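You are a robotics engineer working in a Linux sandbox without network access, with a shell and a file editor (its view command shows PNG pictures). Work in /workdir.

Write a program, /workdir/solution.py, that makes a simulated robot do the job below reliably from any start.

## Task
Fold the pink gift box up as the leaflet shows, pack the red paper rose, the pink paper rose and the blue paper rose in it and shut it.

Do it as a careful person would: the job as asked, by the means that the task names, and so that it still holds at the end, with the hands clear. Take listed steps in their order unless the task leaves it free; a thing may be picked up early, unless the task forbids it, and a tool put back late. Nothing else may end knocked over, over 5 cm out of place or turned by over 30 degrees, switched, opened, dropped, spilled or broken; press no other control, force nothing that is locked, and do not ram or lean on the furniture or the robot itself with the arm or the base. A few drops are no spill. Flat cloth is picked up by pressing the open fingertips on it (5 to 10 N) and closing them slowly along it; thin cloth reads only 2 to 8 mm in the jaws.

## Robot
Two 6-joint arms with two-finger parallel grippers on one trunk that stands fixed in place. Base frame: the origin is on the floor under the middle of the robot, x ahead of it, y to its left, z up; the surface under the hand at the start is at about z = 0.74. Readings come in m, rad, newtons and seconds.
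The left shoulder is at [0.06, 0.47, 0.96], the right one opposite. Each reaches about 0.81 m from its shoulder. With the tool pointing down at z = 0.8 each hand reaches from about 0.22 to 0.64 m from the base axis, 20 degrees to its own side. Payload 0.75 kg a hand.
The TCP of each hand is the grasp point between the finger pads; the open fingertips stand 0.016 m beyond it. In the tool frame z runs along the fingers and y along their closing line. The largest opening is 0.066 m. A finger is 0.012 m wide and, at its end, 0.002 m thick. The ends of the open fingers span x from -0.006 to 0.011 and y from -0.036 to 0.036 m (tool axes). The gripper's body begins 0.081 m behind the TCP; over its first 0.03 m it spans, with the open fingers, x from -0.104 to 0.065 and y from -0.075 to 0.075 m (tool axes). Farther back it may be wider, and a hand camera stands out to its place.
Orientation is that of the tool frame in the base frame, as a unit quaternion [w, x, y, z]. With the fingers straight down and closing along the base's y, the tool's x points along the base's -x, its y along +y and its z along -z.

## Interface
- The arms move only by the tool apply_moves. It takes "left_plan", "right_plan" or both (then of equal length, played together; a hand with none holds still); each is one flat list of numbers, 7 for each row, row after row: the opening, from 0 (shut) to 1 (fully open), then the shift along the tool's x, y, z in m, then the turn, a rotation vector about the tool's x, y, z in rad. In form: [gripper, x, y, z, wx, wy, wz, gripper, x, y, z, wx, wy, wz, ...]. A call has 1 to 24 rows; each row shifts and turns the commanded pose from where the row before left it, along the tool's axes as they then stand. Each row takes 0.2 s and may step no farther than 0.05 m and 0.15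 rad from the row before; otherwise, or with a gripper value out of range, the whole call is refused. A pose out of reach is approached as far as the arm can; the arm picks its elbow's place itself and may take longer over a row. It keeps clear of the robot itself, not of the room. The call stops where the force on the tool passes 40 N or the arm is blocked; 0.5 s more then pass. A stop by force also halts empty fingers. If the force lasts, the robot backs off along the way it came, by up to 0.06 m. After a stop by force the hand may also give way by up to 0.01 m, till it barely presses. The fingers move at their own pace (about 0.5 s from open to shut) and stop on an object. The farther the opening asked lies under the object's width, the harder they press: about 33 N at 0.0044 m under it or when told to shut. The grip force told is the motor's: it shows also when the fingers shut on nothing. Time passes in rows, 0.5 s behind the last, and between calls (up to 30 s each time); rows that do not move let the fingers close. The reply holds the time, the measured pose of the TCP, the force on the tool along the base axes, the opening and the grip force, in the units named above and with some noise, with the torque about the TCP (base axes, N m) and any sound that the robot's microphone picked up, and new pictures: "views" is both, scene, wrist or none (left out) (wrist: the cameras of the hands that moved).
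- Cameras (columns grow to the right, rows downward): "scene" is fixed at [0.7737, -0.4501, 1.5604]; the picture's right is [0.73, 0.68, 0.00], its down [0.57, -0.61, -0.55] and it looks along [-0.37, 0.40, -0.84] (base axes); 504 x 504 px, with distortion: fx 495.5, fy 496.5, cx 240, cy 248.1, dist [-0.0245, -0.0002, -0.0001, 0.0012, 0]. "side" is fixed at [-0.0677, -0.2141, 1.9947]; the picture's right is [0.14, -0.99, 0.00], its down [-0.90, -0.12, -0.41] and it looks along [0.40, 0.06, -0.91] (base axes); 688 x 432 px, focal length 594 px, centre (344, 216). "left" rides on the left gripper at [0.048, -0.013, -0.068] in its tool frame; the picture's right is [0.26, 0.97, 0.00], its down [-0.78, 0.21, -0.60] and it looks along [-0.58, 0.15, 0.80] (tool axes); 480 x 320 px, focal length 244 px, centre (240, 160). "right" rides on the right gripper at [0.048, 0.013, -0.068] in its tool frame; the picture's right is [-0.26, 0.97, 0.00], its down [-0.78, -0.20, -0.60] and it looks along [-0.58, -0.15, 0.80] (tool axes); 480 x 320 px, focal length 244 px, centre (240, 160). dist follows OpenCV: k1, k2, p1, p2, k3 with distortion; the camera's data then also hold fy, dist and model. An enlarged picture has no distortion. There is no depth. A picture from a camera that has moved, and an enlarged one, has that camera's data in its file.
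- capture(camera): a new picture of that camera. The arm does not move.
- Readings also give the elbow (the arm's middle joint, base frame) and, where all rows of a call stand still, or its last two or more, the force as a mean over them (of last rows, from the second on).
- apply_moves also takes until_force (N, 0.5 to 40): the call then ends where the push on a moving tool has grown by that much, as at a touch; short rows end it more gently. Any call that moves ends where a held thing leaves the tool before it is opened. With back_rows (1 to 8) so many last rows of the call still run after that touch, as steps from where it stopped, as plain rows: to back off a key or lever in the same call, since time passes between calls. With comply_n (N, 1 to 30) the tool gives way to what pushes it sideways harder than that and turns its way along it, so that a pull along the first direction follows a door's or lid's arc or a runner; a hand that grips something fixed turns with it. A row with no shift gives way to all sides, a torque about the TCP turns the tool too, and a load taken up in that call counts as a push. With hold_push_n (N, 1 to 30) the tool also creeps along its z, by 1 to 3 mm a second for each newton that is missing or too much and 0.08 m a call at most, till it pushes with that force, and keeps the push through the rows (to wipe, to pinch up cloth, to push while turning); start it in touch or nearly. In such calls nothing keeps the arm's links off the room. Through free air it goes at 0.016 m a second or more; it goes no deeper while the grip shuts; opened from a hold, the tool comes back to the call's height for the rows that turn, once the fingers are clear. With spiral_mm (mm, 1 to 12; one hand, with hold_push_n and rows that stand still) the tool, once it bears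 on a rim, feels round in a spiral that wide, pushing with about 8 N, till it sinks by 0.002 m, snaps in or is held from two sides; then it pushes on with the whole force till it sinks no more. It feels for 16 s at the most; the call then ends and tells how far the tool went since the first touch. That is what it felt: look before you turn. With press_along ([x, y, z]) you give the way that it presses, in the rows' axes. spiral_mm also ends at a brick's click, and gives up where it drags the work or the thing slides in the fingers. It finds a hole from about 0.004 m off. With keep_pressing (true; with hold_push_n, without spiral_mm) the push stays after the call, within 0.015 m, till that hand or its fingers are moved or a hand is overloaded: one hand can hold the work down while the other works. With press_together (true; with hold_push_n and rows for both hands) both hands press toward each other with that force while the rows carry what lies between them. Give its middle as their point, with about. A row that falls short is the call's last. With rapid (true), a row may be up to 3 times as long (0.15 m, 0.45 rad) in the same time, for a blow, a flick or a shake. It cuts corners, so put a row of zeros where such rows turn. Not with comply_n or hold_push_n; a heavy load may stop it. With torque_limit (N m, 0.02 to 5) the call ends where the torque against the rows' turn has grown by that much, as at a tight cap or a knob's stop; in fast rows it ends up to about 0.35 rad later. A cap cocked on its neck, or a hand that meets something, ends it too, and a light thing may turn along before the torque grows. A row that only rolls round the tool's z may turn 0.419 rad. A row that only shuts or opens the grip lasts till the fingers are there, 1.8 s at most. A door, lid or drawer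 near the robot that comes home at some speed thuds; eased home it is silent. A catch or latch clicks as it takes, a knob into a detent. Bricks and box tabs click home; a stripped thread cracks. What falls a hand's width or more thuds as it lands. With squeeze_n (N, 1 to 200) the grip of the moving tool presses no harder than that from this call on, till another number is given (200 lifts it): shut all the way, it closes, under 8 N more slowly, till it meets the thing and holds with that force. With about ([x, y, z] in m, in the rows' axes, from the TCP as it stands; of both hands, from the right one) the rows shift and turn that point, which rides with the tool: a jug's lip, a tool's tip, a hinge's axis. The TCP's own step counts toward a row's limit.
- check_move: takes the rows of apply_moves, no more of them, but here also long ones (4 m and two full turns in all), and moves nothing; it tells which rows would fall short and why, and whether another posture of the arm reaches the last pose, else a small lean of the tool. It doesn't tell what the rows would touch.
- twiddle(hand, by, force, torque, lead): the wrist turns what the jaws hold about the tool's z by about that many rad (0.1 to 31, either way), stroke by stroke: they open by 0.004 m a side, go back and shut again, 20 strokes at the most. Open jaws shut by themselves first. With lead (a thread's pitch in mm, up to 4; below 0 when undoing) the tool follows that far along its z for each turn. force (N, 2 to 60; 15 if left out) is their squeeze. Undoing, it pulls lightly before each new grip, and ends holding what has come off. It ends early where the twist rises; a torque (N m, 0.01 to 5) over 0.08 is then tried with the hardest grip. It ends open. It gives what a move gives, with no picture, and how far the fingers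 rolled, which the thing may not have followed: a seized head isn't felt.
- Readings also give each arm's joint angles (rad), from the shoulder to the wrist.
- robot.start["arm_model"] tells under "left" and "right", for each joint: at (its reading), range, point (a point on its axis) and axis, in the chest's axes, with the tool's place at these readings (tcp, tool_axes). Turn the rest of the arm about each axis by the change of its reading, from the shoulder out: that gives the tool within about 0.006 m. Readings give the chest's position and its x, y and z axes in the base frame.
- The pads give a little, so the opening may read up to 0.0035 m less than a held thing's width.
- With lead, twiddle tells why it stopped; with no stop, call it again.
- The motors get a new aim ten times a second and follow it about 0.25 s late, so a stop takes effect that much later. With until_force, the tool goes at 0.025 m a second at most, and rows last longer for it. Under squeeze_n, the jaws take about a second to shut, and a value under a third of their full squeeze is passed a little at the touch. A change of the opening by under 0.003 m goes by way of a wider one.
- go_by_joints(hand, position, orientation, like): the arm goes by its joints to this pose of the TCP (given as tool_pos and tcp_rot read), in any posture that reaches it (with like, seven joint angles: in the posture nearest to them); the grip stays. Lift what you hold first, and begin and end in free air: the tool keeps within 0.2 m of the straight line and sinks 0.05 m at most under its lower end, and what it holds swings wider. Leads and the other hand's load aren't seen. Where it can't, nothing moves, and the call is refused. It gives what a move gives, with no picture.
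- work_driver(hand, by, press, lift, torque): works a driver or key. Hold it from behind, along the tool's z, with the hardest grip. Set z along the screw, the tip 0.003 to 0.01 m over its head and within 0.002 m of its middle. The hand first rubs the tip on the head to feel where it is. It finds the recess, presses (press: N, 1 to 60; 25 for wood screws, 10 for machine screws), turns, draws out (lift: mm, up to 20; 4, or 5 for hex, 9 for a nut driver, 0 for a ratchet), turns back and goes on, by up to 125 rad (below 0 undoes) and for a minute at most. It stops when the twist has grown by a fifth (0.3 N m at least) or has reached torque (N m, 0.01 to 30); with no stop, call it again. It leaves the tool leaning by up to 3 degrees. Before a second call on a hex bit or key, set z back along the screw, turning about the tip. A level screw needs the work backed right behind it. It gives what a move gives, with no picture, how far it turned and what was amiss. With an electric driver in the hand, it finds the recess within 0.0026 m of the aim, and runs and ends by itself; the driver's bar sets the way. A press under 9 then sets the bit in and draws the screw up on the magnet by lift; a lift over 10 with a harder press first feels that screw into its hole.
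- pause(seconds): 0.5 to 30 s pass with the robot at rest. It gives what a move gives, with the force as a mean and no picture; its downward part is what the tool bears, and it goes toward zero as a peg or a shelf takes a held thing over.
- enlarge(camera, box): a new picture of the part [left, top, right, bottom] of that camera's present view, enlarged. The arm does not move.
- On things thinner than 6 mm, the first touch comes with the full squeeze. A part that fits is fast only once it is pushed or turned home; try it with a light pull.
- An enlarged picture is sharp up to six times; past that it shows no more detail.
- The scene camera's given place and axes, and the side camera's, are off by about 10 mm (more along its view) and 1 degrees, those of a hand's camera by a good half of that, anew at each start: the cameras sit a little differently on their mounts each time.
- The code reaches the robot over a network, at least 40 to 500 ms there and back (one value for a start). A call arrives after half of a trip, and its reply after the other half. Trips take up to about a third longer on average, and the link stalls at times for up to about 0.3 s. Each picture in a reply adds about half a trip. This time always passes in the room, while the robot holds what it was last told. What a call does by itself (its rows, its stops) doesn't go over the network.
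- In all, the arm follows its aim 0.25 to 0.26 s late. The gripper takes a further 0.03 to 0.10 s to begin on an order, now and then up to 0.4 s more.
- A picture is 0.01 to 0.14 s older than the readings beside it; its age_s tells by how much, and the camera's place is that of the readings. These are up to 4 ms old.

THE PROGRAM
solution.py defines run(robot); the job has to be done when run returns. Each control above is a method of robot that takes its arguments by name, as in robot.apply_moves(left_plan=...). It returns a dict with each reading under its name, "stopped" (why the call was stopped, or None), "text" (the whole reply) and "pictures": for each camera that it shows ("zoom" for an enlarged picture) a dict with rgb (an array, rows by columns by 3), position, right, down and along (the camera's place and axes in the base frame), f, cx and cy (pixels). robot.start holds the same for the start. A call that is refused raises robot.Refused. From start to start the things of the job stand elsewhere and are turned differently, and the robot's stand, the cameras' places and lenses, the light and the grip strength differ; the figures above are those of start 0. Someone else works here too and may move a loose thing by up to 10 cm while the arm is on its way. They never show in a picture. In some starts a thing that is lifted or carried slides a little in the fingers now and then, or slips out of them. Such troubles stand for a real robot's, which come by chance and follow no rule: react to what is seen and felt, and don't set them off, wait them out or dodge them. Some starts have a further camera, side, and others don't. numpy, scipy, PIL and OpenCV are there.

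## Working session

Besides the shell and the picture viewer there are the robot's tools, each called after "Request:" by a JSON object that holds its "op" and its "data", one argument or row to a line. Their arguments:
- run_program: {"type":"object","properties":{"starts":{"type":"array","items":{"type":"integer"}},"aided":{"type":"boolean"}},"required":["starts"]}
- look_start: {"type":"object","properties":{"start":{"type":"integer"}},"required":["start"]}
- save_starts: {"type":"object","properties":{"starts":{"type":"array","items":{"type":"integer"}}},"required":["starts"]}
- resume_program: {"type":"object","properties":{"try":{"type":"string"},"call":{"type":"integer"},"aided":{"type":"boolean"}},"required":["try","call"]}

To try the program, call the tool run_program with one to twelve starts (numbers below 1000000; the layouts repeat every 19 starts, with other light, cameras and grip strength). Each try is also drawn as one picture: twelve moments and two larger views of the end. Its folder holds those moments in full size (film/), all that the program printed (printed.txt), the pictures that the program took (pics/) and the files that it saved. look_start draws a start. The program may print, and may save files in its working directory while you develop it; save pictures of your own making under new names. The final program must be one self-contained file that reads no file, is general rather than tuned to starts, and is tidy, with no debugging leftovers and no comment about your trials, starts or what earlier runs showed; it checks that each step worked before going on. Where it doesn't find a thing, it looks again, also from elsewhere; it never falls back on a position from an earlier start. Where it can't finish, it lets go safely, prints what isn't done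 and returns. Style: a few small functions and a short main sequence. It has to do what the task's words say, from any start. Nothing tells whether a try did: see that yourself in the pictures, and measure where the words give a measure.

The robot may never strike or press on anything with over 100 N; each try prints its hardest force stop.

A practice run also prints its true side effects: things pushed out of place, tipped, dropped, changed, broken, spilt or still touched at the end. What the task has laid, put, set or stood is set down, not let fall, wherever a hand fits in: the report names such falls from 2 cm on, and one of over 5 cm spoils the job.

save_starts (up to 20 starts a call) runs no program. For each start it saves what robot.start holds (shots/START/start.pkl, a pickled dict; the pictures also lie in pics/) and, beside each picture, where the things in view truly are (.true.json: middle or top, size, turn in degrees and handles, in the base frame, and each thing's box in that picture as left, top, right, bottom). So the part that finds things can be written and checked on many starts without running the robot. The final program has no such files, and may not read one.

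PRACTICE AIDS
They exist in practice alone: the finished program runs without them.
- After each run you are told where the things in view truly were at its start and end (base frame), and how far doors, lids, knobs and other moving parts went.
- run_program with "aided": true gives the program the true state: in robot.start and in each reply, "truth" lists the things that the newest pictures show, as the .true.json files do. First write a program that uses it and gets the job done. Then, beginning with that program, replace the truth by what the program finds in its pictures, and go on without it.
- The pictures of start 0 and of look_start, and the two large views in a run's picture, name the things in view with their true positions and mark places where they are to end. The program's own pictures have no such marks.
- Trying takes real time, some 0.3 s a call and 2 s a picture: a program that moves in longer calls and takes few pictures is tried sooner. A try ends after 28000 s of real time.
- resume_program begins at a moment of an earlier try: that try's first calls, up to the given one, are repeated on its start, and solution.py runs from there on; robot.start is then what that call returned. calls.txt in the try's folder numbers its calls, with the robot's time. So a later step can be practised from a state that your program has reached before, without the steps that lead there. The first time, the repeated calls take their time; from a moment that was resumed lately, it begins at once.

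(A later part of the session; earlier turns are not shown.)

```bash
cd /workdir && cat dev/core.py
```

```text
"""Folds the pink gift box as its leaflet shows, packs the three paper roses and shuts it."""
import re
from copy import copy
from itertools import product

import cv2
import numpy as np
from scipy.ndimage import distance_transform_edt, map_coordinates
from scipy.optimize import least_squares
from scipy.spatial.transform import Rotation

MM = 0.001
HANDS = {"left": 1, "right": -1}          # with the sign of their side
TABLE_Z = 0.74
FULL_OPENING = 0.066
TIP = np.array([3.2, 0.0, 16.0]) * MM     # middle of the shut fingertips, tool frame
DOWN = np.diag([-1.0, 1.0, -1.0])         # the tool's axes with the fingers straight down


class Failed(Exception):
    """A step could not be done."""


# ---------------------------------------------------------------- geometry

def turn(vector):
    """Rotation matrix of a rotation vector."""
    return cv2.Rodrigues(np.asarray(vector, float))[0]


def turn_vector(matrix):
    return Rotation.from_matrix(matrix).as_rotvec()


def about(axis, degrees):
    """Rotation matrix about x, y or z (0, 1, 2)."""
    return turn(np.eye(3)[axis] * np.radians(degrees))


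def frame(rotation=np.eye(3), origin=(0, 0, 0)):
    result = np.eye(4)
    result[:3, :3], result[:3, 3] = rotation, origin
    return result


def twist(six):
    return frame(turn(six[:3]), six[3:])


def untwist(pose):
    return np.r_[turn_vector(pose[:3, :3]), pose[:3, 3]]


def pivot(point, vector):
    """Frame that turns about an axis through a point."""
    rotation = turn(vector)
    return frame(rotation, point - rotation @ point)


def inverse(pose):
    return frame(pose[:3, :3].T, -pose[:3, :3].T @ pose[:3, 3])


def carry(pose, points):
    return np.asarray(points) @ pose[:3, :3].T + pose[:3, 3]


def unit(vectors):
    vectors = np.asarray(vectors, float)
    return vectors / (np.linalg.norm(vectors, axis=-1, keepdims=True) + 1e-12)


def gap(start, end):
    """Shift and turn (base axes) that lead from one pose to another."""
    return np.r_[end[:3, 3] - start[:3, 3], turn_vector(end[:3, :3] @ start[:3, :3].T)]


def heading(degrees):
    return np.array([np.cos(np.radians(degrees)), np.sin(np.radians(degrees))])


def planar(x, y, angle=0.0):
    """Frame on the table."""
    return frame(turn([0, 0, angle]), (x, y, TABLE_Z))


def hand_pose(ground, point, lean=(0, 0), spin=0):
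    """Fingertip pose at a point (mm) of a frame on the table; the wrist leans toward its X and Y by these degrees."""
    tilt = turn(np.radians([-lean[1], lean[0], 0]))
    return ground @ frame(tilt @ about(2, spin) @ DOWN, np.array(point, float) * MM)


def camera_frame(picture):
    axes = Rotation.from_matrix(np.c_[picture["right"], picture["down"], picture["along"]])
    return frame(axes.as_matrix(), picture["position"])


def lifted(pose, height):
    return frame(origin=(0, 0, height)) @ pose


def at_least(pose, height):
    """The pose, lifted to this height over the table if it is lower."""
    return lifted(pose, max(0, TABLE_Z + height - pose[2, 3]))


def nudged(pose, six):
    return frame(turn(six[3:]) @ pose[:3, :3], pose[:3, 3] + six[:3])


# ---------------------------------------------------------------- arms

STIFFNESS = np.array([50.0, 320, 240, 45, 110, 20])          # of the joints, N m per rad
STICTION = np.array([2.5, 12, 5.5, 3, 5, 3]) * 1e-3          # by how much a moving joint trails, rad
MOST_TRIM = np.array([0.008, 0.008, 0.012, 0.025, 0.025, 0.025])
NO_PUSH = np.zeros(6)


def pressing(force, along=(0, 0)):
    return np.r_[along, -force, 0, 0, 0.0]


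class Arm:
    """Kinematics of one arm. Its poses are those of the point between the fingertips."""

    def __init__(self, start, name):
        model = start["arm_model"][name]
        self.name = name
        self.used = [i for i, (low, high) in enumerate(model["range"]) if high > low]
        chest = np.array(start["chest position"])
        self.points = np.array(model["point"])[self.used] + chest
        self.axes = unit(np.array(model["axis"])[self.used])
        self.zero = np.array(model["at"])[self.used]
        self.limits = np.array(model["range"])[self.used] + [0.06, -0.06]
        axes = Rotation.from_matrix(np.array(model["tool_axes"]).T).as_matrix()
        self.home = frame(axes, model["tcp"] + chest) @ frame(origin=TIP)
        self.errors = np.zeros(18)      # of the joints' zeros, the arm's foot and the camera's mount
        self.trim = np.zeros(6)         # by how much it hangs off its aim
        self.adrift = False             # whether its commanded pose is in doubt
        self.read(start)
        self.rest()
        self.aim = frame(DOWN, self.reading[:3, 3])
        self.camera = inverse(self.reading) @ camera_frame(start["pictures"][name])
        self.grip = min(1.0, self.opening / FULL_OPENING)

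    def read(self, reply):
        w, x, y, z = reply[self.name + "_tcp_rot"]
        tool = frame(Rotation.from_quat([x, y, z, w]).as_matrix(), reply[self.name + "_tool_pos"])
        self.reading = tool @ frame(origin=TIP)
        self.joints = np.array(reply[self.name + "_joint angles"])[self.used]
        self.opening, self.squeeze = reply[self.name + "_opening"], reply[self.name + "_gripper_force"]
        self.load = np.r_[reply[self.name + "_force"], reply[self.name + "_wrist_torque"]]

    def rest(self):
        """The commanded pose has become the measured one."""
        self.aim, self.goal, self.push = self.reading, self.pose, NO_PUSH
        planned = self.solve(self.reading, self.joints)
        self.planned, self.heading = self.joints if planned is None else planned, np.zeros(6)

    def learn(self, miss):
        """Later moves make up for this miss (shift and turn from the goal)."""
        trim = np.clip(self.trim - miss, -MOST_TRIM, MOST_TRIM)
        miss, self.trim = self.trim - trim, trim
        self.goal = nudged(self.goal, miss)
        self.planned = self.reach(self.goal, self.planned)[1]

    def correct(self, errors):
        self.errors = errors
        self.goal = self.true_pose(self.planned)

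    def links(self, joints):
        result = [np.eye(4)]
        for point, axis, angle in zip(self.points, self.axes, joints - self.zero):
            result.append(result[-1] @ pivot(point, axis * angle))
        return result

    def correction(self, joints, errors=None):
        """Frame that takes what is read at these joint angles to where it truly is."""
        errors = self.errors if errors is None else errors
        foot = frame(origin=self.points[1]) @ twist(errors[6:12]) @ frame(origin=-self.points[1])
        return foot @ self.links(joints + errors[:6])[-1] @ inverse(self.links(joints)[-1])

    @property
    def pose(self):
        return self.correction(self.joints) @ self.reading

    def forward(self, joints):
        """The pose at these joint angles, and its slope."""
        links = self.links(joints)
        pose = links[-1] @ self.home
        axes = np.array([link[:3, :3] @ axis for link, axis in zip(links, self.axes)])
        points = np.array([carry(link, point) for link, point in zip(links, self.points)])
        return pose, np.c_[np.cross(axes, pose[:3, 3] - points), axes].T

    def true_pose(self, joints):
        return self.correction(joints) @ self.forward(joints)[0]

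    def solve(self, pose, joints):
        """Joint angles near the given ones at which the arm reads this pose, or None."""
        for _ in range(40):
            now, slope = self.forward(joints)
            miss = gap(now, pose)
            if np.abs(miss).max() < 1e-4:
                return joints
            step = np.linalg.solve(slope.T @ slope + 1e-5 * np.eye(6), slope.T @ miss)
            joints = np.clip(joints + step / max(1, np.abs(step).max() / 0.3), *self.limits.T)
        return joints if np.abs(miss).max() < 1e-3 else None

    def reach(self, pose, joints):
        """What the arm reads at a true pose, and its joint angles there."""
        for _ in range(2):
            reading = inverse(self.correction(joints)) @ pose
            joints = self.solve(reading, joints)
            if joints is None:
                raise Failed(f"the {self.name} arm does not reach {np.round(pose[:3, 3], 3)}")
        return reading, joints

    @property
    def untwisted(self):
        return np.r_[self.planned[:3], 0, 1, 0]

    def posture(self, pose, near=None):
        """Joint angles for a true pose, near the given ones or with the wrist untwisted; None if it is out of reach."""
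        try:
            return self.reach(pose, self.untwisted if near is None else near)[1]
        except Failed:
            return None

    def between(self, first, last, count=4):
        """Poses on the way from one set of joint angles to another."""
        return [self.true_pose(joints) for joints in np.linspace(first, last, count + 2)[1:-1]]

    def ease(self, pose, near=None):
        """1 where the wrist is well bent at this pose, so that the arm can move on in any direction; less where it is straight."""
        joints = self.posture(pose, near)
        return -9 if joints is None else min(1, joints[4] / 0.3)

    def row(self, pose, grip, push):
        """Plans a row to a true pose, allowing for the joints' friction and for how they give under the push."""
        reading, joints = self.reach(pose, self.planned)
        change = 0.6 if push[2] < -15 else 2
        self.heading = np.clip(self.heading + np.clip((joints - self.planned) / 0.002, -change, change), -1, 1)
        slope = self.forward(joints)[1]
        friction = np.linalg.solve(slope @ slope.T + 1e-6 * np.eye(6), slope @ (STICTION * STIFFNESS * self.heading))
        friction[2] *= np.clip(1 + push[2] / 15, 0, 1)
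        aim = nudged(reading, slope @ (slope.T @ (friction + push) / STIFFNESS) + self.trim)
        move = untwist(frame(origin=TIP) @ inverse(self.aim) @ aim @ frame(origin=-TIP))
        move /= max(1, np.linalg.norm(move[:3]) / 0.149, np.linalg.norm(move[3:]) / 0.049)
        self.aim = self.aim @ frame(origin=-TIP) @ twist(move) @ frame(origin=TIP)
        self.goal, self.grip, self.push, self.planned = pose, grip, push, joints
        return [float(np.clip(grip, 0, 1)), *move[3:], *move[:3]]


class Rig:
    """Moves the arms along true poses and takes pictures with true camera poses."""

    def __init__(self, robot):
        self.robot = robot
        self.arms = {hand: Arm(robot.start, hand) for hand in HANDS}
        self.reply, self.clicks = robot.start, 0

    def note(self, reply):
        self.reply = reply
        self.clicks += reply["text"].count("click")
        for arm in self.arms.values():
            arm.read(reply)

    def rows(self, paths, step, swing):
        """Cuts paths of (pose, grip, push) into rows, each with the arm's state after it and its leg of the path."""
        arms = {hand: copy(self.arms[hand]) for hand in paths}
        rows = {hand: [] for hand in paths}
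        for leg, goals in enumerate(zip(*paths.values())):
            starts = [copy(arm) for arm in arms.values()]
            ways = [gap(start.goal, goal[0]) for start, goal in zip(starts, goals)]
            count = int(max(max(np.linalg.norm(way[:3]) / step, np.linalg.norm(way[3:]) / swing,
                                np.linalg.norm(goal[2][:3] - start.push[:3]) / 8)
                            for start, way, goal in zip(starts, ways, goals)) + 0.95) or 1
            for hand, start, way, (_, grip, push) in zip(paths, starts, ways, goals):
                for share in np.arange(1, count + 1) / count:
                    row = arms[hand].row(nudged(start.goal, way * share), start.grip + (grip - start.grip) * share,
                                         start.push + (push - start.push) * share)
                    rows[hand].append((row, copy(arms[hand]), leg))
        for hand in paths:      # the fingers are quicker than the arm: they keep a row behind
            grips = [self.arms[hand].grip] + [row[0] for row, _, _ in rows[hand]]
            for grip, (row, _, _) in zip(grips, rows[hand][:-1]):
                row[0] = grip
        return rows

    def move(self, paths, step=0.03, swing=0.1, **options):
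        """Plays the paths together. Tells whether they ran to their end."""
        rows = self.rows(paths, step, swing)
        for first in range(0, len(next(iter(rows.values()))), 24):
            parts = {hand: rows[hand][first:first + 24] for hand in rows}
            plans = {hand + "_plan": [float(x) for row, *_ in part for x in row] for hand, part in parts.items()}
            reply = self.robot.apply_moves(**plans, **options)
            short = re.search(r"out of reach.*?row (\d+)", reply["text"])
            stop = re.search(r"in row (\d+)", reply["stopped"] or "") or short
            for hand, part in parts.items():
                row, state, leg = part[min(int(stop[1]), len(part)) - 1 if stop else -1]
                vars(self.arms[hand]).update(vars(state), grip=row[0])
            self.note(reply)
            if reply["stopped"]:
                self.recover([hand for hand in HANDS if hand not in paths])
            elif short:
                for hand in paths:
                    self.anchor(hand)
            if reply["stopped"] or short:
                self.stop, self.leg = reply["stopped"] or "", leg
                return False
        return True

    def recover(self, idle):
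        """A stop lets both arms rest where they are; an idle hand that was pressing presses again."""
        pushes = {hand: self.arms[hand].push for hand in idle}
        for arm in self.arms.values():
            arm.rest()
            arm.adrift = True
        for hand, push in pushes.items():
            if push.any():
                self.go(hand, self.arms[hand].pose, push=push)

    def anchor(self, hand):
        """After a stop or a row that fell short the commanded pose is in doubt, so it is set anew to where the hand is."""
        arm, place = self.arms[hand], [self.reply[hand + name] for name in ("_tool_pos", "_tcp_rot", "_joint angles")]
        arm.rest()
        try:
            self.note(self.robot.go_by_joints(hand=hand, position=place[0], orientation=place[1], like=place[2]))
            arm.adrift, arm.trim = False, np.array([0, 0, 0.005, 0, 0, 0])
        except self.robot.Refused:
            arm.adrift = True

    def follow(self, hand, path, **options):
        """Like move, but goes on where the call ended only because the card no longer pressed on the fingers."""
        for _ in range(5):
            if self.move({hand: path}, **options):
                return True
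            if "left the tool" not in self.stop:
                break
            pose, _, push = path[self.leg]
            path = [(pose, self.arms[hand].grip, push)] + path[self.leg:]
        return False

    def go(self, hand, *poses, grip=None, push=NO_PUSH, **options):
        grip = self.arms[hand].grip if grip is None else grip
        return self.move({hand: [(pose, grip, push) for pose in poses]}, **options)

    def fly(self, hand, *poses, **options):
        """A move through free air, which also tells how far the arm hangs off its goal."""
        arm = self.arms[hand]
        if self.go(hand, *poses, **options):
            arm.learn(gap(arm.goal, arm.pose))
        elif "left the tool" not in self.stop and np.linalg.norm(gap(arm.pose, poses[-1])[:3]) > 0.015:
            raise Failed(f"the way of the {hand} hand is blocked")

    def hop(self, hand, pose, height=0.075, **options):
        """Up to this height over the table or more, across (by way of the joints if the wrist has far to turn) and down."""
        arm = self.arms[hand]
        ways = [(level, at_least(arm.goal, level), at_least(pose, level))
                for level in np.linspace(max(height, arm.goal[2, 3] - TABLE_Z, pose[2, 3] - TABLE_Z), height, 4)]
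        level, start, end = max(ways, key=lambda way: arm.ease(way[1], arm.planned) + arm.ease(way[2]))
        first, last = arm.reach(start, arm.planned)[1], arm.reach(end, arm.untwisted)[1]
        between = arm.between(first, last) if np.abs(last - first)[3:].max() > 1 else []
        if np.abs(gap(start, end)).max() > 0.02:
            self.fly(hand, start, *(at_least(middle, level - 0.01) for middle in between), end, **options)
        if arm.adrift:
            self.anchor(hand)
        if np.abs(gap(arm.goal, pose)).max() > 0.002:
            self.fly(hand, pose, **options)

    def park(self, hand):
        self.hop(hand, frame(DOWN, (0.3, 0.36 * HANDS[hand] - 0.06, 0.98)), grip=1, squeeze_n=200)

    def insist(self, goals, leads):
        """Brings the hands to their goals against a force that yields: each aim leads its hand by as much as that lags."""
        for _ in range(4):
            self.move({hand: [(frame(origin=leads[hand]) @ pose, *rest)] for hand, (pose, *rest) in goals.items()}, step=0.008)
            lags = {hand: gap(self.arms[hand].pose, pose)[:3] * [1, 1, not push.any()] for hand, (pose, _, push) in goals.items()}
            if np.linalg.norm(list(lags.values()), axis=1).max() < 0.003:
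                break
            for hand, lag in lags.items():
                leads[hand] = np.clip(leads[hand] + lag, -0.02, 0.02)

    def wait(self, seconds):
        self.note(self.robot.pause(seconds=seconds))

    def look(self, hand, point, distance, lean, spin=0, least=0.11):
        """Takes a picture that shows a point of the table just above the fingertips."""
        arm = self.arms[hand]
        spot = carry(arm.camera, unit([0, -0.3, 1]) * distance * MM)
        homeward = np.r_[unit(arm.points[0, :2] - point[:2]), 0]
        for nearer, share in product((0, 0.03, 0.06, 0.09), (1, 0.75, 0.5, 0.25, 0)):
            pose = hand_pose(planar(*point[:2]), homeward * nearer / MM, np.multiply(lean, share), spin) @ frame(origin=-spot)
            if arm.ease(at_least(pose, least)) == 1:
                break
        else:
            raise Failed(f"the {hand} hand cannot look at {np.round(point[:2], 3)}")
        self.hop(hand, at_least(pose, least), grip=1, squeeze_n=200)
        self.wait(0.6)
        return View(self.robot.capture(camera=hand)["pictures"][hand], arm)
```

```bash
cd /workdir && cat dev/moves.py
```

```text
# ---------------------------------------------------------------- moving and holding the box

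# where the box lies for the several steps: there both hands reach what they must
SIDES_PLACE, FRONT_PLACE, WINGS_PLACE, LID_PLACE = (0.368, -0.085, 0), (0.333, -0.053, 0), (0.375, -0.03, 0), (0.305, -0.05, 0)


def drag(rig, box, target):
    """Slides the box over the table with the shut fingers on its base and lid. It takes both hands to turn it."""
    def at(hand, place, height=CARD, push=NO_PUSH):
        spot = carry(planar(*place), [0, spots[hand] * MM, 0])
        return hand_pose(planar(*spot[:2]), (0, 0, height), (0, 20 * HANDS[hand]), 90 * HANDS[hand]), 0, push

    def pulling(hand, place):
        way = gap(at(hand, box.place)[0], at(hand, target)[0])[:2]
        return at(hand, place, push=pressing(15, 5 * way / max(0.015, np.linalg.norm(way))))
    spots = {"left": 25, "right": -165}
    if rig.arms["left"].ease(at("left", box.place, 90)[0]) < 1 or at("right", box.place)[0][0, 3] < 0.255:
        spots, target = {"right": 0}, np.r_[target[:2], box.place[2]]
        rig.park("left")
    for hand in spots:
        rig.hop(hand, at(hand, box.place, 55)[0], 0.08, grip=0)
        rig.fly(hand, at(hand, box.place, 9)[0])
    rig.move({hand: [at(hand, box.place), at(hand, box.place, push=pressing(15)), pulling(hand, box.place), pulling(hand, target)]
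              for hand in spots}, step=0.012)
    rig.insist({hand: pulling(hand, target) for hand in spots}, {hand: np.zeros(3) for hand in spots})
    rig.move({hand: [at(hand, target, push=pressing(force)) for force in (15, 10, 4)] + [at(hand, target, 6), at(hand, target, 75)]
              for hand in spots})
    rig.park("left")
    box.place = np.array(target)


def hold(rig, hand, box, point, lean, height=CARD, push=pressing(20)):
    """Presses the box on the table with the shut fingers, leaning toward the hand's own side."""
    def at(lift):
        return hand_pose(box.pose, (*point, height + 0.5 + lift), (0, HANDS[hand] * lean), HANDS[hand] * 90)
    rig.hop(hand, at(25 if height > CARD else 47), 0.09, grip=0)
    rig.fly(hand, at(6))
    rig.move({hand: [(at(0), 0, NO_PUSH), (at(0), 0, push)]})


def let_go(rig, hand):
    pose = rig.arms[hand].goal
    rig.go(hand, lifted(pose, 0.004), lifted(pose, 0.08))


# ---------------------------------------------------------------- raising a flat panel
# One fingertip presses the card down behind the crease. The other pinches the panel's edge, lifts it as the hand
# rolls, and then bends it far over as the fingers close, because the crease springs back by two fifths.

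SEATED = -2.6       # the roll at which the outer fingertip stands on the table


def straddle(hinge, spin, back, roll, opening, force=0, lift=0, pinch=0):
    """The inner fingertip stands on the card, back mm behind the hinge; the hand is rolled inward about it."""
    inner = np.array([-back, 0, CARD + lift])
    pose = hand_pose(hinge, inner + about(1, -roll)[:, 0] * (opening / 2 + 1.4), (-roll, 0), spin)
    down = np.array([0, 0, -force])
    return pose, np.clip((opening - pinch) / 66, 0, 1), np.r_[down, np.cross(carry(hinge, inner * MM) - pose[:3, 3], down)]


def panel_edge(depth, back, angle):
    """The panel's outer corner, seen from the inner fingertip."""
    return [back, -CARD / 2] + depth * heading(angle) + CARD / 2 * heading(angle - 90)


def carrying_roll(depth, back, start, angle):
    """Roll that keeps the edge, met at the angle start, at the same place on the outer finger."""
    x, z = panel_edge(depth, back, start)
    up = z + x * np.radians(2.3)
    x, z = panel_edge(depth, back, angle)
    return np.degrees(np.arctan2(z, x) - np.arcsin(up / np.hypot(x, z)))


def touching_opening(depth, back, angle, roll):
    """Opening at which the outer finger touches the panel."""
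    a, r = np.radians([angle, roll])
    by_edge = panel_edge(depth, back, angle) @ (heading(roll) - 0.08 * heading(roll + 90))
    by_tip = (back * np.sin(a) + CARD / 2 * (1 + np.cos(a))) / np.sin(a - r) if angle - roll > 80 else 0
    return max(by_edge, by_tip) - 1.4


def fold_steps(depth, back, start, top, most_roll):
    """Panel angles and hand rolls of a pass: the edge is first carried on the outer finger, then it slides along it."""
    roll, steps = 0, []
    for angle in np.linspace(start, top, int((top - start) / 3) + 2)[1:]:
        if angle - roll < 65:
            roll = carrying_roll(depth, back, start, angle)
            if roll > most_roll + 1:
                break
        else:
            x, z = panel_edge(min(0.72 * depth, back - 9), back, angle)
            roll = min(most_roll, roll + 1.8, np.degrees(np.arctan2(z, x)) if angle > 120 else 90)
            x, z = panel_edge(depth, back, angle)
            if x + (z - 2) * np.tan(np.radians(roll + 4)) < 1.5:
                break
        steps.append((angle, roll))
    return steps[::-2][::-1]


def fold_pass(rig, hand, hinge, spin, depth, start, top, most_roll):
    """Bends a panel of this depth from the angle start toward top, as far as one grip takes it."""
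    arm, press, flat = rig.arms[hand], 27, start < 8
    reach = back = min(46, 63 - depth * heading(start) @ [1, -0.05])
    seated = SEATED if flat else -1.1
    pinch = [5, 3.3, 2.7, 2] if flat else [3.5, 2.5, 1.5, 0] if start < 24 else [1.5, 1.5, 1, 0]

    def stance(*numbers, **more):
        return straddle(hinge, spin, back, *numbers, **more)

    def bend(steps):
        """Follows the steps and tells by how much farther than reckoned the edge was felt."""
        rig.follow(hand, [stance(roll, touching_opening(depth, reach, angle, roll), press - np.interp(angle, [100, 130], [0, 6]),
                                 pinch=np.interp(angle - roll, [15, 25, 35, 50], pinch)) for angle, roll in steps])
        return (arm.opening / MM + arm.squeeze / 20 - touching_opening(depth, reach, *steps[-1])) / heading(steps[-1][1])[0]
    rig.hop(hand, stance(seated, 66, lift=50)[0], grip=1)
    rig.fly(hand, stance(seated, 66, lift=7)[0])
    rig.move({hand: [stance(seated, 66, lift=1), stance(seated, 66, press)]})
    press -= np.clip(arm.load[2] - 27, 0, 8)
    if start == 0 and arm.load[2] > 15:       # the touch tells the card's true height
        inner = min(carry(inverse(hinge) @ arm.pose, np.outer([1, -1], [0, arm.opening / 2, 0])), key=lambda tip: tip[0])
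        arm.correct(arm.errors - np.eye(18)[11] * np.clip(inner[2] / MM - CARD, -3, 3) * MM)
    for roll in (seated, seated, -2.0, -1.2) if flat else [seated] * (2 if start < 24 else 1):
        reach += bend([(start, roll)]) * (start < 24)
    for part in filter(len, np.split(fold_steps(depth, reach, start, top, most_roll), [1, 2, 3, 5, 8] if flat else [])):
        reach += bend(part)
        angle, roll = part[-1]
        if flat and arm.squeeze < 2:
            break
    else:
        for _ in range(5 if start > 24 and top > 145 else 0):
            if arm.pose[2, 3] > arm.goal[2, 3] + 0.0025:
                rig.wait(2)
        rig.wait(3 if flat else 5)
    opening = arm.opening / MM
    rig.follow(hand, [stance(roll, wider, 14) for wider in np.linspace(opening, 66, int((66 - opening) / 10) + 2)])
    rig.follow(hand, [stance(roll, 66, lift=4), stance(roll, 66, lift=30), stance(0, 66, lift=50)])


# ---------------------------------------------------------------- the ears and the front

def fold_ear(rig, hand, box, side, end, start):
    """Pinches the ear at a corner (given by the signs of its X and Y) and swings it far round."""
    def at(angle, height=24):
        x, y = [71.5, 73.3] + 36 * heading(90 + angle)
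        return hand_pose(box.pose, (side * x, end * y, height), (0, 0), side * end * (max(angle, -3) - 90))
    rig.hop(hand, at(start, 65), grip=0.6)
    rig.fly(hand, at(start))
    if start < -3:
        rig.go(hand, at(-3), grip=0.3, step=0.008)
        start = -3
    rig.go(hand, at(start), grip=0.01)
    rig.go(hand, *map(at, np.linspace(start, 150, 11)[1:]), swing=0.14)
    rig.wait(5)
    rig.go(hand, *map(at, np.linspace(150, 88, 4)[1:]), swing=0.14)
    rig.go(hand, at(88), grip=0.35)
    rig.go(hand, at(88, 75))


def wall_point(angles, along, out=CARD / 2):
    """(Y, Z) on the inner wall, this far from its crease; the angles are those of front wall, wall top and inner wall."""
    wall, top, inner = np.cumsum(angles)
    return [76.5, CARD / 2] + 43.2 * heading(wall) + 6.7 * heading(top) + along * heading(inner) + out * heading(inner - 90)


def front_stance(box, tip, lean, opening, finger=0, aside=0, force=0):
    """The tip of the finger toward the lid (-1) or away from it (1), or their middle (0), is at (Y, Z)."""
    middle = tip - finger * opening / 2 * heading(-lean)
    return hand_pose(box.pose, (38 * aside, *middle), (10 * aside, lean)), np.clip(opening / 66, 0, 1), pressing(force)


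def raise_front(rig, box):
    """Scoops up the inner wall, pinches it, bends its crease and swings the front wall up by it."""
    bent = box.angles["wall top"] + box.angles["inner wall"]

    def scoop(bend, off=0):
        tip = wall_point((0, 3, bend - 3), 40.5) - np.interp(bend, [20, 70], [9, 15]) * heading(67) + [off, 0]
        return front_stance(box, tip, 20, 26, 1, -0.6)

    def pinched(wall, lean, opening=0, force=0):
        return front_stance(box, wall_point((wall, 3, 87 - lean - wall), 25, 0), lean, opening, 0, -0.6, force)
    rig.hop("left", lifted(scoop(bent, 8)[0], 0.04), grip=0.4)
    rig.fly("left", scoop(bent, 8)[0])
    rig.move({"left": [scoop(bend) for bend in np.linspace(bent, 68, 6)]})
    rig.move({"left": [pinched(0, 20, 3), pinched(0, 20)]}, step=0.005)
    rig.follow("left", [pinched(0, lean, force=14) for lean in (15, 5, -5, -15, -22)])
    rig.wait(4)
    rig.follow("left", [pinched(wall, -10) for wall in range(0, 81, 10)])
    rig.wait(4)
    rig.follow("left", [pinched(wall, -10) for wall in (70, 60, 50)] + [pinched(48, -10, 30)])
    rig.go("left", lifted(rig.arms["left"].goal, 0.05))


def closing(box, opening, height, force=0):
    """One finger stands outside the upright front wall, the other inside the inner wall."""
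    return front_stance(box, np.array([78 - max(0, 9 - opening) / 2, height]), 3, opening, 1, 1, force)


def roll_front(rig, box):
    """Pushes the front wall upright and rolls the inner wall in over the ears."""
    def pushing(angles, off=0):
        return front_stance(box, wall_point(angles, 28, CARD) + [off, 0], 22, 48, -1, 1)

    def rolling(slope):
        top, lean = np.interp(slope, [175, 240], [20, 50]), np.interp(slope, [185, 230], [20, 4])
        tip = wall_point((91, top, slope - 91 - top), 29, 3)
        return front_stance(box, tip, lean, (np.interp(slope, [170, 195], [90, 78]) - tip[0]) / heading(lean)[0], -1, 1)

    angles = np.array([box.angles[name] for name in FRONT])
    start, grip, _ = pushing(angles, 12)
    rig.hop("left", lifted(start, 0.04), 0.11, grip=grip)
    rig.fly("left", start)
    rig.move({"left": [pushing(np.maximum(angles, least)) for least in ((55, 10, 48), (72, 13, 54), (90, 17, 58))]}, step=0.012)
    rig.follow("left", [rolling(slope) for slope in (175, 180, 185, 190, 195, 205, 215, 225, 232) if slope > 90 + angles[1:].sum()], step=0.012)
    rig.follow("left", [closing(box, *stage) for stage in ((24, 22), (22, 19), (18, 17), (12, 16), (6, 15))])


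def lock_front(rig, box):
    """The left hand pinches the two walls together and the right presses the wall top, until the tabs click home."""
    def at(y, height, force=0):
        return hand_pose(box.pose, (-49, y, height), (-11, -15), -90), 0, pressing(force)
    clicks = rig.clicks
    for count, y in enumerate((68, 65.5, 70.5)):
        rig.follow("left", [closing(box, 0, 14, 4)])
        rig.wait(4)
        rig.follow("left", [closing(box, 7.7, 17, 4)])
        if count == 0:
            rig.go("right", hand_pose(box.pose, (0, -30, 70), (0, -30), -90), at(-10, 70)[0])
            rig.fly("right", at(y, 70)[0])
        rig.fly("right", at(y, 55)[0])
        rig.move({"right": [at(y, 47)]})
        for force in (18, 24, 29, 33):
            rig.move({"right": [at(y, 45, force)], "left": [closing(box, 7.7, 16, force / 2 - 2)]})
            rig.wait(2)
            if rig.clicks > clicks + 1 or rig.arms["right"].load[2] > 31:
                break
        rig.wait(3)
        rig.move({"right": [at(y, 48), at(y, 62)]})
        if rig.clicks > clicks + 1:
            break
    rig.move({"right": [at(y, 70), at(-40, 80)]})
    clear = frame(origin=box.pose[:3, 1] * 0.008) @ rig.arms["left"].pose
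    rig.go("left", clear, grip=1)
    rig.wait(1.5)
    rig.go("left", lifted(clear, 0.07))


# ---------------------------------------------------------------- the lid

def lid_point(wall, lid, along, out=CARD / 2):
    """(Y, Z) on the lid, this far from its crease; the angles are those of the back wall and the lid."""
    return ([76.5, CARD / 2] + 43.5 * heading(wall) + along * heading(wall + lid) + out * heading(wall + lid - 90)) * [-1, 1]


def lift_lid(rig, box):
    """Pinches the flap and swings lid and back wall up as one."""
    flap, start = box.angles["flap"], max(0, box.angles["back wall"])

    def pinching(wall, opening=0):
        grip = lid_point(wall, 0, 142.7 + min(wall, 20) / 10, 0) + 21 * heading(180 - wall - flap)
        return hand_pose(box.pose, (0, *grip), (0, min(wall + flap - 88, 24))), opening / 66, NO_PUSH
    rig.hop("right", pinching(start)[0] @ frame(origin=(0, 0, -0.03)), grip=0.33)
    rig.fly("right", pinching(start)[0])
    rig.move({"right": [pinching(start)]})
    rig.follow("right", [pinching(wall) for wall in np.linspace(start, 65, 14)[1:]])
    rig.wait(4)
    rig.follow("right", [pinching(wall) for wall in (56, 48, 40)] + [pinching(37, 30)])
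    rig.go("right", rig.arms["right"].goal @ frame(origin=(0, 0, -0.04)))


def pushing_lid(box, wall, lid, overlap, off=0):
    """The shut fingers push from behind; their tips reach this far down from the lid's far end."""
    slope = wall + lid
    lean = np.interp(slope, [25, 90], [-48, -35])
    tip = lid_point(wall, lid, 142.7, CARD + off) + overlap * heading(-max(slope, 111 + lean))
    return hand_pose(box.pose, (0, *tip), (0, lean)), 0, NO_PUSH


def push_lid(rig, box, end):
    """Pushes the back wall upright and the lid to the angle end. The fingers slide up the lid, so that the wall yields first."""
    wall, lid = box.angles["back wall"], box.angles["lid"]
    first, bent = pushing_lid(box, wall, lid, 32)[0], 1.3 * lid + 8
    rig.hop("right", frame(origin=-box.pose[:3, 1] * 0.025) @ first, first[2, 3] - TABLE_Z + 0.09, grip=0)
    path = [pushing_lid(box, wall + (90 - wall) * share, lid + (bent - lid) * min(1, 3 * share), 32 - 14 * share)
            for share in np.linspace(0, 1, int((90 - wall) / 7) + 2)]
    rig.follow("right", path + [pushing_lid(box, 90, angle, 18) for angle in np.linspace(bent, max(end, bent), 8)[1:]])


def tuck_flap(rig, box):
    """The left hand cradles the lid's edge between its fingers, bends the flap in and lowers the lid; the right backs the wall."""
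    def cradling(slope, flap, opening, off=(0, 0)):
        face = lid_point(90, slope - 90, 142.7, 0) + 20 * heading(180 - slope - flap) + CARD / 2 * heading(270 - slope - flap)
        return hand_pose(box.pose, (0, *face + (opening / 2 + 0.7) * heading(138) + off), (0, 42)), opening / 66, NO_PUSH

    def backing(off=0):
        return hand_pose(box.pose, (0, -79.2 - off, 37), (0, -35)), 0, NO_PUSH

    def shutting(slope, lean, off=0, force=0):
        middle = lid_point(90, slope - 90, 130, CARD / 2 + off) + 12.7 * heading(-lean)
        return hand_pose(box.pose, (0, *middle), (0, lean)), 24 / 66, pressing(force)
    flap, pose = box.angles["flap"], rig.arms["left"].goal
    rig.go("left", lifted(pose, 0.004), frame(origin=box.pose[:3, 1] * 0.05) @ lifted(pose, 0.02))
    rig.fly("left", cradling(150, flap, 31, (60, 20))[0], cradling(150, flap, 31, (10, 22))[0], grip=31 / 66)
    rig.move({"left": [cradling(150, flap, 31), cradling(155, flap, 31)]}, step=0.01)
    rig.go("right", lifted(rig.arms["right"].goal, 0.02), lifted(backing(15)[0], 0.06))
    rig.fly("right", backing(12)[0])
    leads = {hand: np.zeros(3) for hand in HANDS}
    for stage in ((155, flap, 31), (156, 85, 31), (158, 108, 31), (160, 108, 24), (165, 108, 24), (170, 106, 24)):
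        rig.insist({"left": cradling(*stage), "right": backing()}, leads)
    rig.move({"left": [shutting(170, 42), shutting(171, 25), shutting(173, 8)], "right": [backing()] * 3}, step=0.008)
    rig.move({"left": [shutting(181, 0), shutting(181, 0, force=4)]}, step=0.006)
    rig.wait(5)
    rig.move({"left": [shutting(180, 0, 2), shutting(180, 0, 50)]})
    rig.move({"right": [backing(5), backing(30)]}, step=0.01)
    rig.go("right", lifted(backing(30)[0], 0.08))
```

```bash
cd /workdir && cat dev/steps.py dev/dbg.py dev/full.py
```

```text
# ---------------------------------------------------------------- the steps

LOCKED = (90, 81, 99)       # the angles of front wall, wall top and inner wall with the tabs in their slots
# hand, middle of the crease, its spin, the panel's depth, the angle to bend it to, the most roll, the angle that is enough
RAISING = {
    "far side": ("right", (71.5, 0), 90, 43.2, 168, 33, 89),
    "near side": ("right", (-71.5, 0), -90, 43.2, 168, 33, 89),
    "inner wall": ("left", (0, 123), 90, 44, 148, 23, 12),
    "far wing": ("right", (68, -203), 90, 34.4, 155, 38, 85),
    "near wing": ("right", (-68, -203), -90, 34.4, 155, 33, 85),
    "flap": ("right", (0, -262.7), 90, 34.2, 108, 38, 53),
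}


def settle(rig, box, place, slack=0.012):
    """Drags the box until it lies at this place. Tells whether it had to be moved."""
    for count in range(6):
        way = box.place - place
        if np.linalg.norm(way[:2]) < slack and abs(way[2]) < 6 * slack:
            return count > 0
        drag(rig, box, place)
        observe(rig, box, "right", (0, -20), distance=310)
        slack += 0.001
    raise Failed("the box could not be brought within reach of both hands")


def lay_out(rig, box):
    """Drags the flat blank to where it is folded, and calibrates the arms anew there."""
    observe(rig, box, "right", (0, -30), distance=330)
    if settle(rig, box, SIDES_PLACE):
        rig.park("right")
        calibrate(rig, box)


def raise_panel(rig, box, name, place):
    hand, crease, spin, depth, top, most_roll, enough = RAISING[name]
    ears = [ear for ear in EARS if PANELS[ear][0] == name]
    full_passes = 0
    for _ in range(12):
        observe(rig, box, hand, np.multiply(crease, 0.9), [name, *ears] if full_passes else [name])
        angle = box.angles[name] if box.angles[name] > 4 else 0
        if angle > enough - 2 * full_passes + 2 * (full_passes > 0):
            return
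        settle(rig, box, place, 0.022 if ears else 0.014)
        if hand == "left":
            rig.park("right")
        fold_pass(rig, hand, box.pose @ frame(about(2, PANELS[name][2]), np.r_[crease, 0] * MM), spin, depth, angle, top, most_roll)
        full_passes += angle > 0.75 * enough
    raise Failed(f"the {name} does not stay up")


def fold_ears(rig, box, end):
    """One hand holds the box down at its other end while the other folds both ears in."""
    worker, holder, held, sign = ("left", "right", (0, -140), 1) if end == "front" else ("right", "left", (0, 100), -1)
    settle(rig, box, FRONT_PLACE)
    rig.park(worker)
    hold(rig, holder, box, held, 20)
    for side, x in SIDES.items():
        ear = f"{side} {end} ear"
        for count in range(4):
            observe(rig, box, worker, (62 * x, 80 * sign), [ear, side + " side"], guesses=[[85]] * min(count, 1))
            if box.angles[ear] > 68:
                break
            fold_ear(rig, worker, box, x, sign, box.angles[ear])
        else:
            raise Failed(f"the {ear} does not stay in")
    let_go(rig, holder)


def fold_front(rig, box):
    """The front wall goes up; wall top and inner wall are rolled in until their tabs sit in the slots."""
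    raise_panel(rig, box, "inner wall", FRONT_PLACE)
    guesses = ()
    for _ in range(7):
        if not rig.arms["right"].push.any():
            observe(rig, box, "left", (0, 70), FRONT, guesses=guesses)
            if box.angles["front wall"] > 82:
                box.angles.update(zip([*FRONT, "far front ear", "near front ear"], (*LOCKED, 90, 90)))
                return
            settle(rig, box, FRONT_PLACE, 0.009)
            rig.park("left")
            hold(rig, "right", box, (0, -30), 30)
        observe(rig, box, "left", (0, 90), FRONT, guesses=guesses)
        if box.angles["front wall"] < 22:
            raise_front(rig, box)
            guesses = (40, 8, 41), (0, 5, 45)
        else:
            roll_front(rig, box)
            lock_front(rig, box)
            rig.park("right")
            guesses = LOCKED, (52, 40, 75)
    raise Failed("the front wall does not lock")


def raise_back_wall(rig, box):
    settle(rig, box, LID_PLACE)
    rig.park("right")
    hold(rig, "left", box, (0, -30), 30)
    observe(rig, box, "right", (0, -220), ["flap"])
    for _ in range(3):
        lift_lid(rig, box)
        observe(rig, box, "right", (0, -130), LID, 350, [(37, 0)])
        if box.angles["back wall"] > 22:
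            push_lid(rig, box, 0)
            rig.wait(5)
            rig.move({"right": [pushing_lid(box, wall, 6, 18) for wall in (80, 70, 60, 48)] + [pushing_lid(box, 45, 3, 18, 20)]})
            rig.park("right")
            return let_go(rig, "left")
    raise Failed("the back wall does not stay up")


def packed(rig, room, box):
    """The roses that are seen in the box."""
    room.roses.update(roses_in(observe(rig, box, "left", (0, -10), LID, 300)))
    return [colour for colour in ROSES if np.abs(carry(inverse(box.pose), np.r_[room.roses[colour], TABLE_Z])[:2]).max() < 0.066]


def pack_roses(rig, room, box):
    for _ in range(14):
        inside = packed(rig, room, box)
        if len(inside) == len(ROSES):
            return
        colour, slot = next(pair for pair in zip(ROSES, SLOTS) if pair[0] not in inside)
        sight_rose(rig, room, colour)
        clearance, start, _, lean = first_grasp(rig, room, box, colour, room.roses[colour], ["left"], LEANS[:2])
        if clearance < 0:
            move_rose(rig, room, box, colour, [(box.points(), 0.06)])
            continue
        end = rose_pose(carry(box.pose, np.r_[slot, 0] * MM)[:2], lean, 90 + np.degrees(box.place[2]), 7 + CARD)
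        carry_rose(rig, "left", room, box, colour, start, end, 0.066)
    raise Failed("not all roses are in the box")


def shut_lid(rig, box):
    for _ in range(5):
        hold(rig, "left", box, (45, 73), 38, 46.5, pressing(24, -3 * box.pose[:2, 1]))
        observe(rig, box, "right", (0, -110), LID, 360)
        push_lid(rig, box, 60)
        tuck_flap(rig, box)
        rig.park("right")
        rig.wait(5)
        observe(rig, box, "left", (0, -20), LID, 360, [(88, 92), (52, 40)])
        if box.angles["back wall"] > 78 and box.angles["back wall"] + box.angles["lid"] > 173:
            return
    raise Failed("the lid does not stay shut")

import pickle, time, os
np.set_printoptions(precision=1,suppress=True,linewidth=200)
LOG=open('log.txt','w')
def log(*a): print(*a,file=LOG,flush=True)
TRUE={'far side':'left side','near side':'right side','far front ear':'left front ear','near front ear':'right front ear','far back ear':'left back ear','near back ear':'right back ear','far wing':'left lid wing','near wing':'right lid wing','flap':'lid flap'}
SHORT={'far side':'Fs','near side':'Ns','far front ear':'FF','near front ear':'NF','far back ear':'FB','near back ear':'NB','front wall':'fw','wall top':'wt','inner wall':'iw','back wall':'bw','lid':'lid','far wing':'Fw','near wing':'Nw','flap':'fl'}
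class Spy:
    """wraps the robot, keeps the truth"""
    def __init__(s,robot):
        s._r=robot; s.Refused=robot.Refused; s.start=robot.start; s.truth={}; s.roses=[]; s.n=0; s.fresh=set(); s.clock=0; s.eat(robot.start)
    def eat(s,r):
        s.clock=r.get('clock',s.clock)
        roses=[t['centre'] for t in r.get('truth',[]) if t['name']=='paper rose']
        if roses: s.roses=roses
        for t in r.get('truth',[]):
            k=t['name'].replace('pink gift box','').strip(); s.truth[k]=t; s.fresh.add(k)
        if 'click' in r['text'] or 'thud' in r['text']: log('   call',s.n,'SOUND',[l for l in r['text'].split('\n') if 'sound' in l or 'click' in l or 'thud' in l])
        if r['stopped'] and 'left the tool' not in r['stopped']: log('   call',s.n,'STOPPED',re.sub(r'.the readings.*measured one','',r['stopped'])[:300])
        if 'out of reach' in r['text']: log('   call',s.n,[l[:150] for l in r['text'].split('\n') if 'out of reach' in l])
        return r
    def __getattr__(s,n):
        def f(**k):
            try: r=getattr(s._r,n)(**k)
            except s.Refused as e: s.n+=1; log('   call',s.n,'REFUSED',str(e)[:200]); raise
            s.n+=1; return s.eat(r)
        return f
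    def now(s,n): return s.truth.get(TRUE.get(n,n),{}).get('now',np.nan)
    def angles(s):
        return ' '.join(f"{v}={s.now(k):.0f}" for k,v in SHORT.items() if abs(s.now(k))>1.5)
    def place(s):
        t=s.truth.get('',dict(centre=[np.nan]*3,yaw=np.nan)); return np.array([t['centre'][0],t['centre'][1],np.radians((t['yaw']%360)-180)])
MEM={}; SNAPS=open('snaps.pkl','wb'); VIEWS=open('looks.pkl','wb'); U=np.array([1e3,1e3,57.3])
def mark(rig,name):
    log(f'== [{rig.robot.n}] {rig.robot.clock:.0f}s',name,'|',rig.robot.angles(),rig.robot.place()*U)
    MEM['stage']=name; pickle.dump(dict(arms={h:a.__dict__ for h,a in rig.arms.items()},extra={k:vars(v) if isinstance(v,(Box,Room)) else v for k,v in MEM.items()},n=rig.robot.n,truth=rig.robot.truth),SNAPS); SNAPS.flush()
def begin(robot): return Rig(Spy(robot))
def restore(robot,blob):
    import base64
    d=pickle.loads(base64.b64decode(blob)); rig=Rig.__new__(Rig); rig.robot=Spy(robot); rig.robot.n=d['n']; rig.reply=robot.start; rig.arms={}; rig.clicks=0
    rig.robot.truth={**d.get('truth',{}),**rig.robot.truth}
    for h,a in d['arms'].items(): rig.arms[h]=Arm.__new__(Arm); rig.arms[h].__dict__.update(a)
    for k,c in (('box',Box),('room',Room)):
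        if k in d['extra']: MEM[k]=c.__new__(c); vars(MEM[k]).update(d['extra'][k])
    return rig,MEM.get('box'),MEM.get('room')
VERB=open('verb.txt','w')
def state(rig,tag,*hands):
    s=''; box=MEM['box'].pose
    for h in hands:
        a=rig.arms[h]; p=carry(inverse(box),a.pose[:3,3])*1e3; g=gap(a.goal,a.pose)
        s+=f" {h[0]}:{p} m{np.round(g[:3]@box[:3,:3]*1e3)} F{np.round(a.load[:3]@box[:3,:3])} op{a.opening*1e3:.1f},{a.squeeze:.0f}N"
    print(f'[{rig.robot.n}]',tag,s,'|',' '.join(f'{SHORT[k]}={rig.robot.now(k):.0f}' for k in SHORT if abs(rig.robot.now(k)-SEEN.get(k,0))>=1 and not SEEN.update({k:rig.robot.now(k)})),np.round(rig.robot.place()*U),file=VERB,flush=True)
SEEN={}
def wrap(owner,name):
    def deco(f):
        old=owner[name] if isinstance(owner,dict) else getattr(owner,name)
        new=lambda *a,**k: f(old,*a,**k)
        if isinstance(owner,dict): owner[name]=new
        else: setattr(owner,name,new)
    return deco
G=globals(); LAST={}
@wrap(Rig,'look')
def _(old,rig,hand,*a,**k):
    v=old(rig,hand,*a,**k); LAST['look']=LAST.get('look',-1)+1
    pickle.dump(dict(picture=v.picture,pose=v.pose,hand=hand,joints=v.joints,opening=v.opening,n=rig.robot.n,box=rig.robot.place(),roses=rig.robot.roses,guess='box' in MEM and (MEM['box'].place,dict(MEM['box'].angles)),
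        angles={k:rig.robot.now(k) for k in SHORT}),VIEWS); VIEWS.flush()
    return v
@wrap(Match,'misfit')
def _(old,m):
    LAST['misfit']=r=old(m); return r
@wrap(G,'observe')
def _(old,rig,box,hand,point,loose=(),*a,**k):
    n=LAST.get('look',-1); rig.robot.fresh=set()
    try: v=old(rig,box,hand,point,loose,*a,**k)
    except Failed: log('   observe FAILED',LAST['misfit']); raise
    if '' not in rig.robot.fresh: rig.wait(.5)
    log(f'[{rig.robot.n}] see#{LAST["look"]}{"*"*(LAST["look"]-n-1)} {hand[0]} mf{LAST["misfit"]*1e3:.1f} at',np.round(box.place*U),'err',(box.place-rig.robot.place())*U,' '.join(f'{SHORT[k]}={box.angles[k]:.0f}/{rig.robot.now(k):.0f}' for k in SHORT if k in loose or abs(box.angles[k]-rig.robot.now(k))>12))
    return v
@wrap(G,'least_squares')
def _(old,*a,**k):
    LAST['fit']=r=old(*a,**k); return r
@wrap(G,'measure_camera')
def _(old,*a):
    r=old(*a); LAST['good']=LAST.get('good','')+'01'[r is not None]; return r
@wrap(G,'fit_arms')
def _(old,rig,box,views):
    LAST['good']=''; p=box.place; r=old(rig,box,views); f=LAST['fit'].fun
    log(f'[{rig.robot.n}] calib',r,LAST['good'],f'std {f.std():.2f} max {abs(f).max():.1f} seed err',(p-rig.robot.place())*U,'err',(box.place-rig.robot.place())*U); return r
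def rose_errors(rig,roses):
    return ' '.join(f"{c}{np.round(p*1e3)}e{min([np.linalg.norm(p-t[:2]) for t in rig.robot.roses]+[9])*1e3:.0f}" for c,p in roses.items())
@wrap(G,'sight_rose')
def _(old,rig,room,colour):
    n=LAST.get('look',-1); old(rig,room,colour); log(f'[{rig.robot.n}] sight{"*"*(LAST["look"]-n-1)}',rose_errors(rig,{colour:room.roses[colour]}))
@wrap(G,'carry_rose')
def _(old,rig,hand,room,box,colour,start,end,*a):
    r=old(rig,hand,room,box,colour,start,end,*a)
    log(f'[{rig.robot.n}] carry',hand[0],colour,r,np.round(start[:2,3]*1e3),np.round(end[:2,3]*1e3),f'lean {np.degrees(np.arccos(-start[2,2])):.0f}'); return r
def traced(name):
    @wrap(G,name)
    def _(old,rig,*a,**k):
        print(f'>[{rig.robot.n}] {name}',[round(float(x)) for x in a if isinstance(x,(int,float))],file=VERB)
        LAST['in']=name; r=old(rig,*a,**k); LAST['in']=''; return r
VERBOSE=()
for n_ in 'drag hold fold_pass fold_ear raise_front roll_front lock_front lift_lid push_lid tuck_flap carry_rose'.split(): traced(n_)
@wrap(Rig,'move')
def _(old,rig,paths,*a,**k):
    r=old(rig,paths,*a,**k)
    if LAST.get('in'): LAST['h']=list(paths); state(rig,'',*paths)
    return r
@wrap(Rig,'wait')
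def _(old,rig,t):
    old(rig,t)
    if LAST.get('in'): state(rig,'w',*LAST['h'])
def stages(rig):
    M=MEM
    def find():
        for hand in HANDS: rig.park(hand)
        M['box'],views=find_blank(rig); M['room']=survey(rig,views); log(rose_errors(rig,M['room'].roses))
    yield 'find',find
    yield 'clear',lambda: clear_roses(rig,M['room'],M['box'])
    yield 'lay out',lambda: lay_out(rig,M['box'])
    for n in ('far side','near side'): yield n,lambda: raise_panel(rig,M['box'],n,SIDES_PLACE)
    for e in ('back','front'): yield e+' ears',lambda: fold_ears(rig,M['box'],e)
    yield 'front',lambda: fold_front(rig,M['box'])
    for n in ('far wing','near wing','flap'): yield n,lambda: raise_panel(rig,M['box'],n,WINGS_PLACE)
    yield 'back wall',lambda: raise_back_wall(rig,M['box'])
    yield 'pack',lambda: pack_roses(rig,M['room'],M['box'])
    yield 'shut',lambda: shut_lid(rig,M['box'])
    yield 'end',lambda: [rig.park(h) for h in HANDS]
def play(robot,last='end',first=None):
    import traceback
    rig=restore(robot,BLOB)[0] if 'BLOB' in G else begin(robot); first=first or MEM.get('stage','find'); on=False
    try:
        for name,f in stages(rig):
            on|=name==first
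            if on: mark(rig,name); f()
            if name==last: break
        mark(rig,'DONE')
    except Exception as e:
        log('EXC',repr(e),[(f.name,f.lineno) for f in traceback.extract_tb(e.__traceback__) if f.name not in '_ <lambda> play'.split()]); mark(rig,'FAILED')
def run(robot): play(robot)
```

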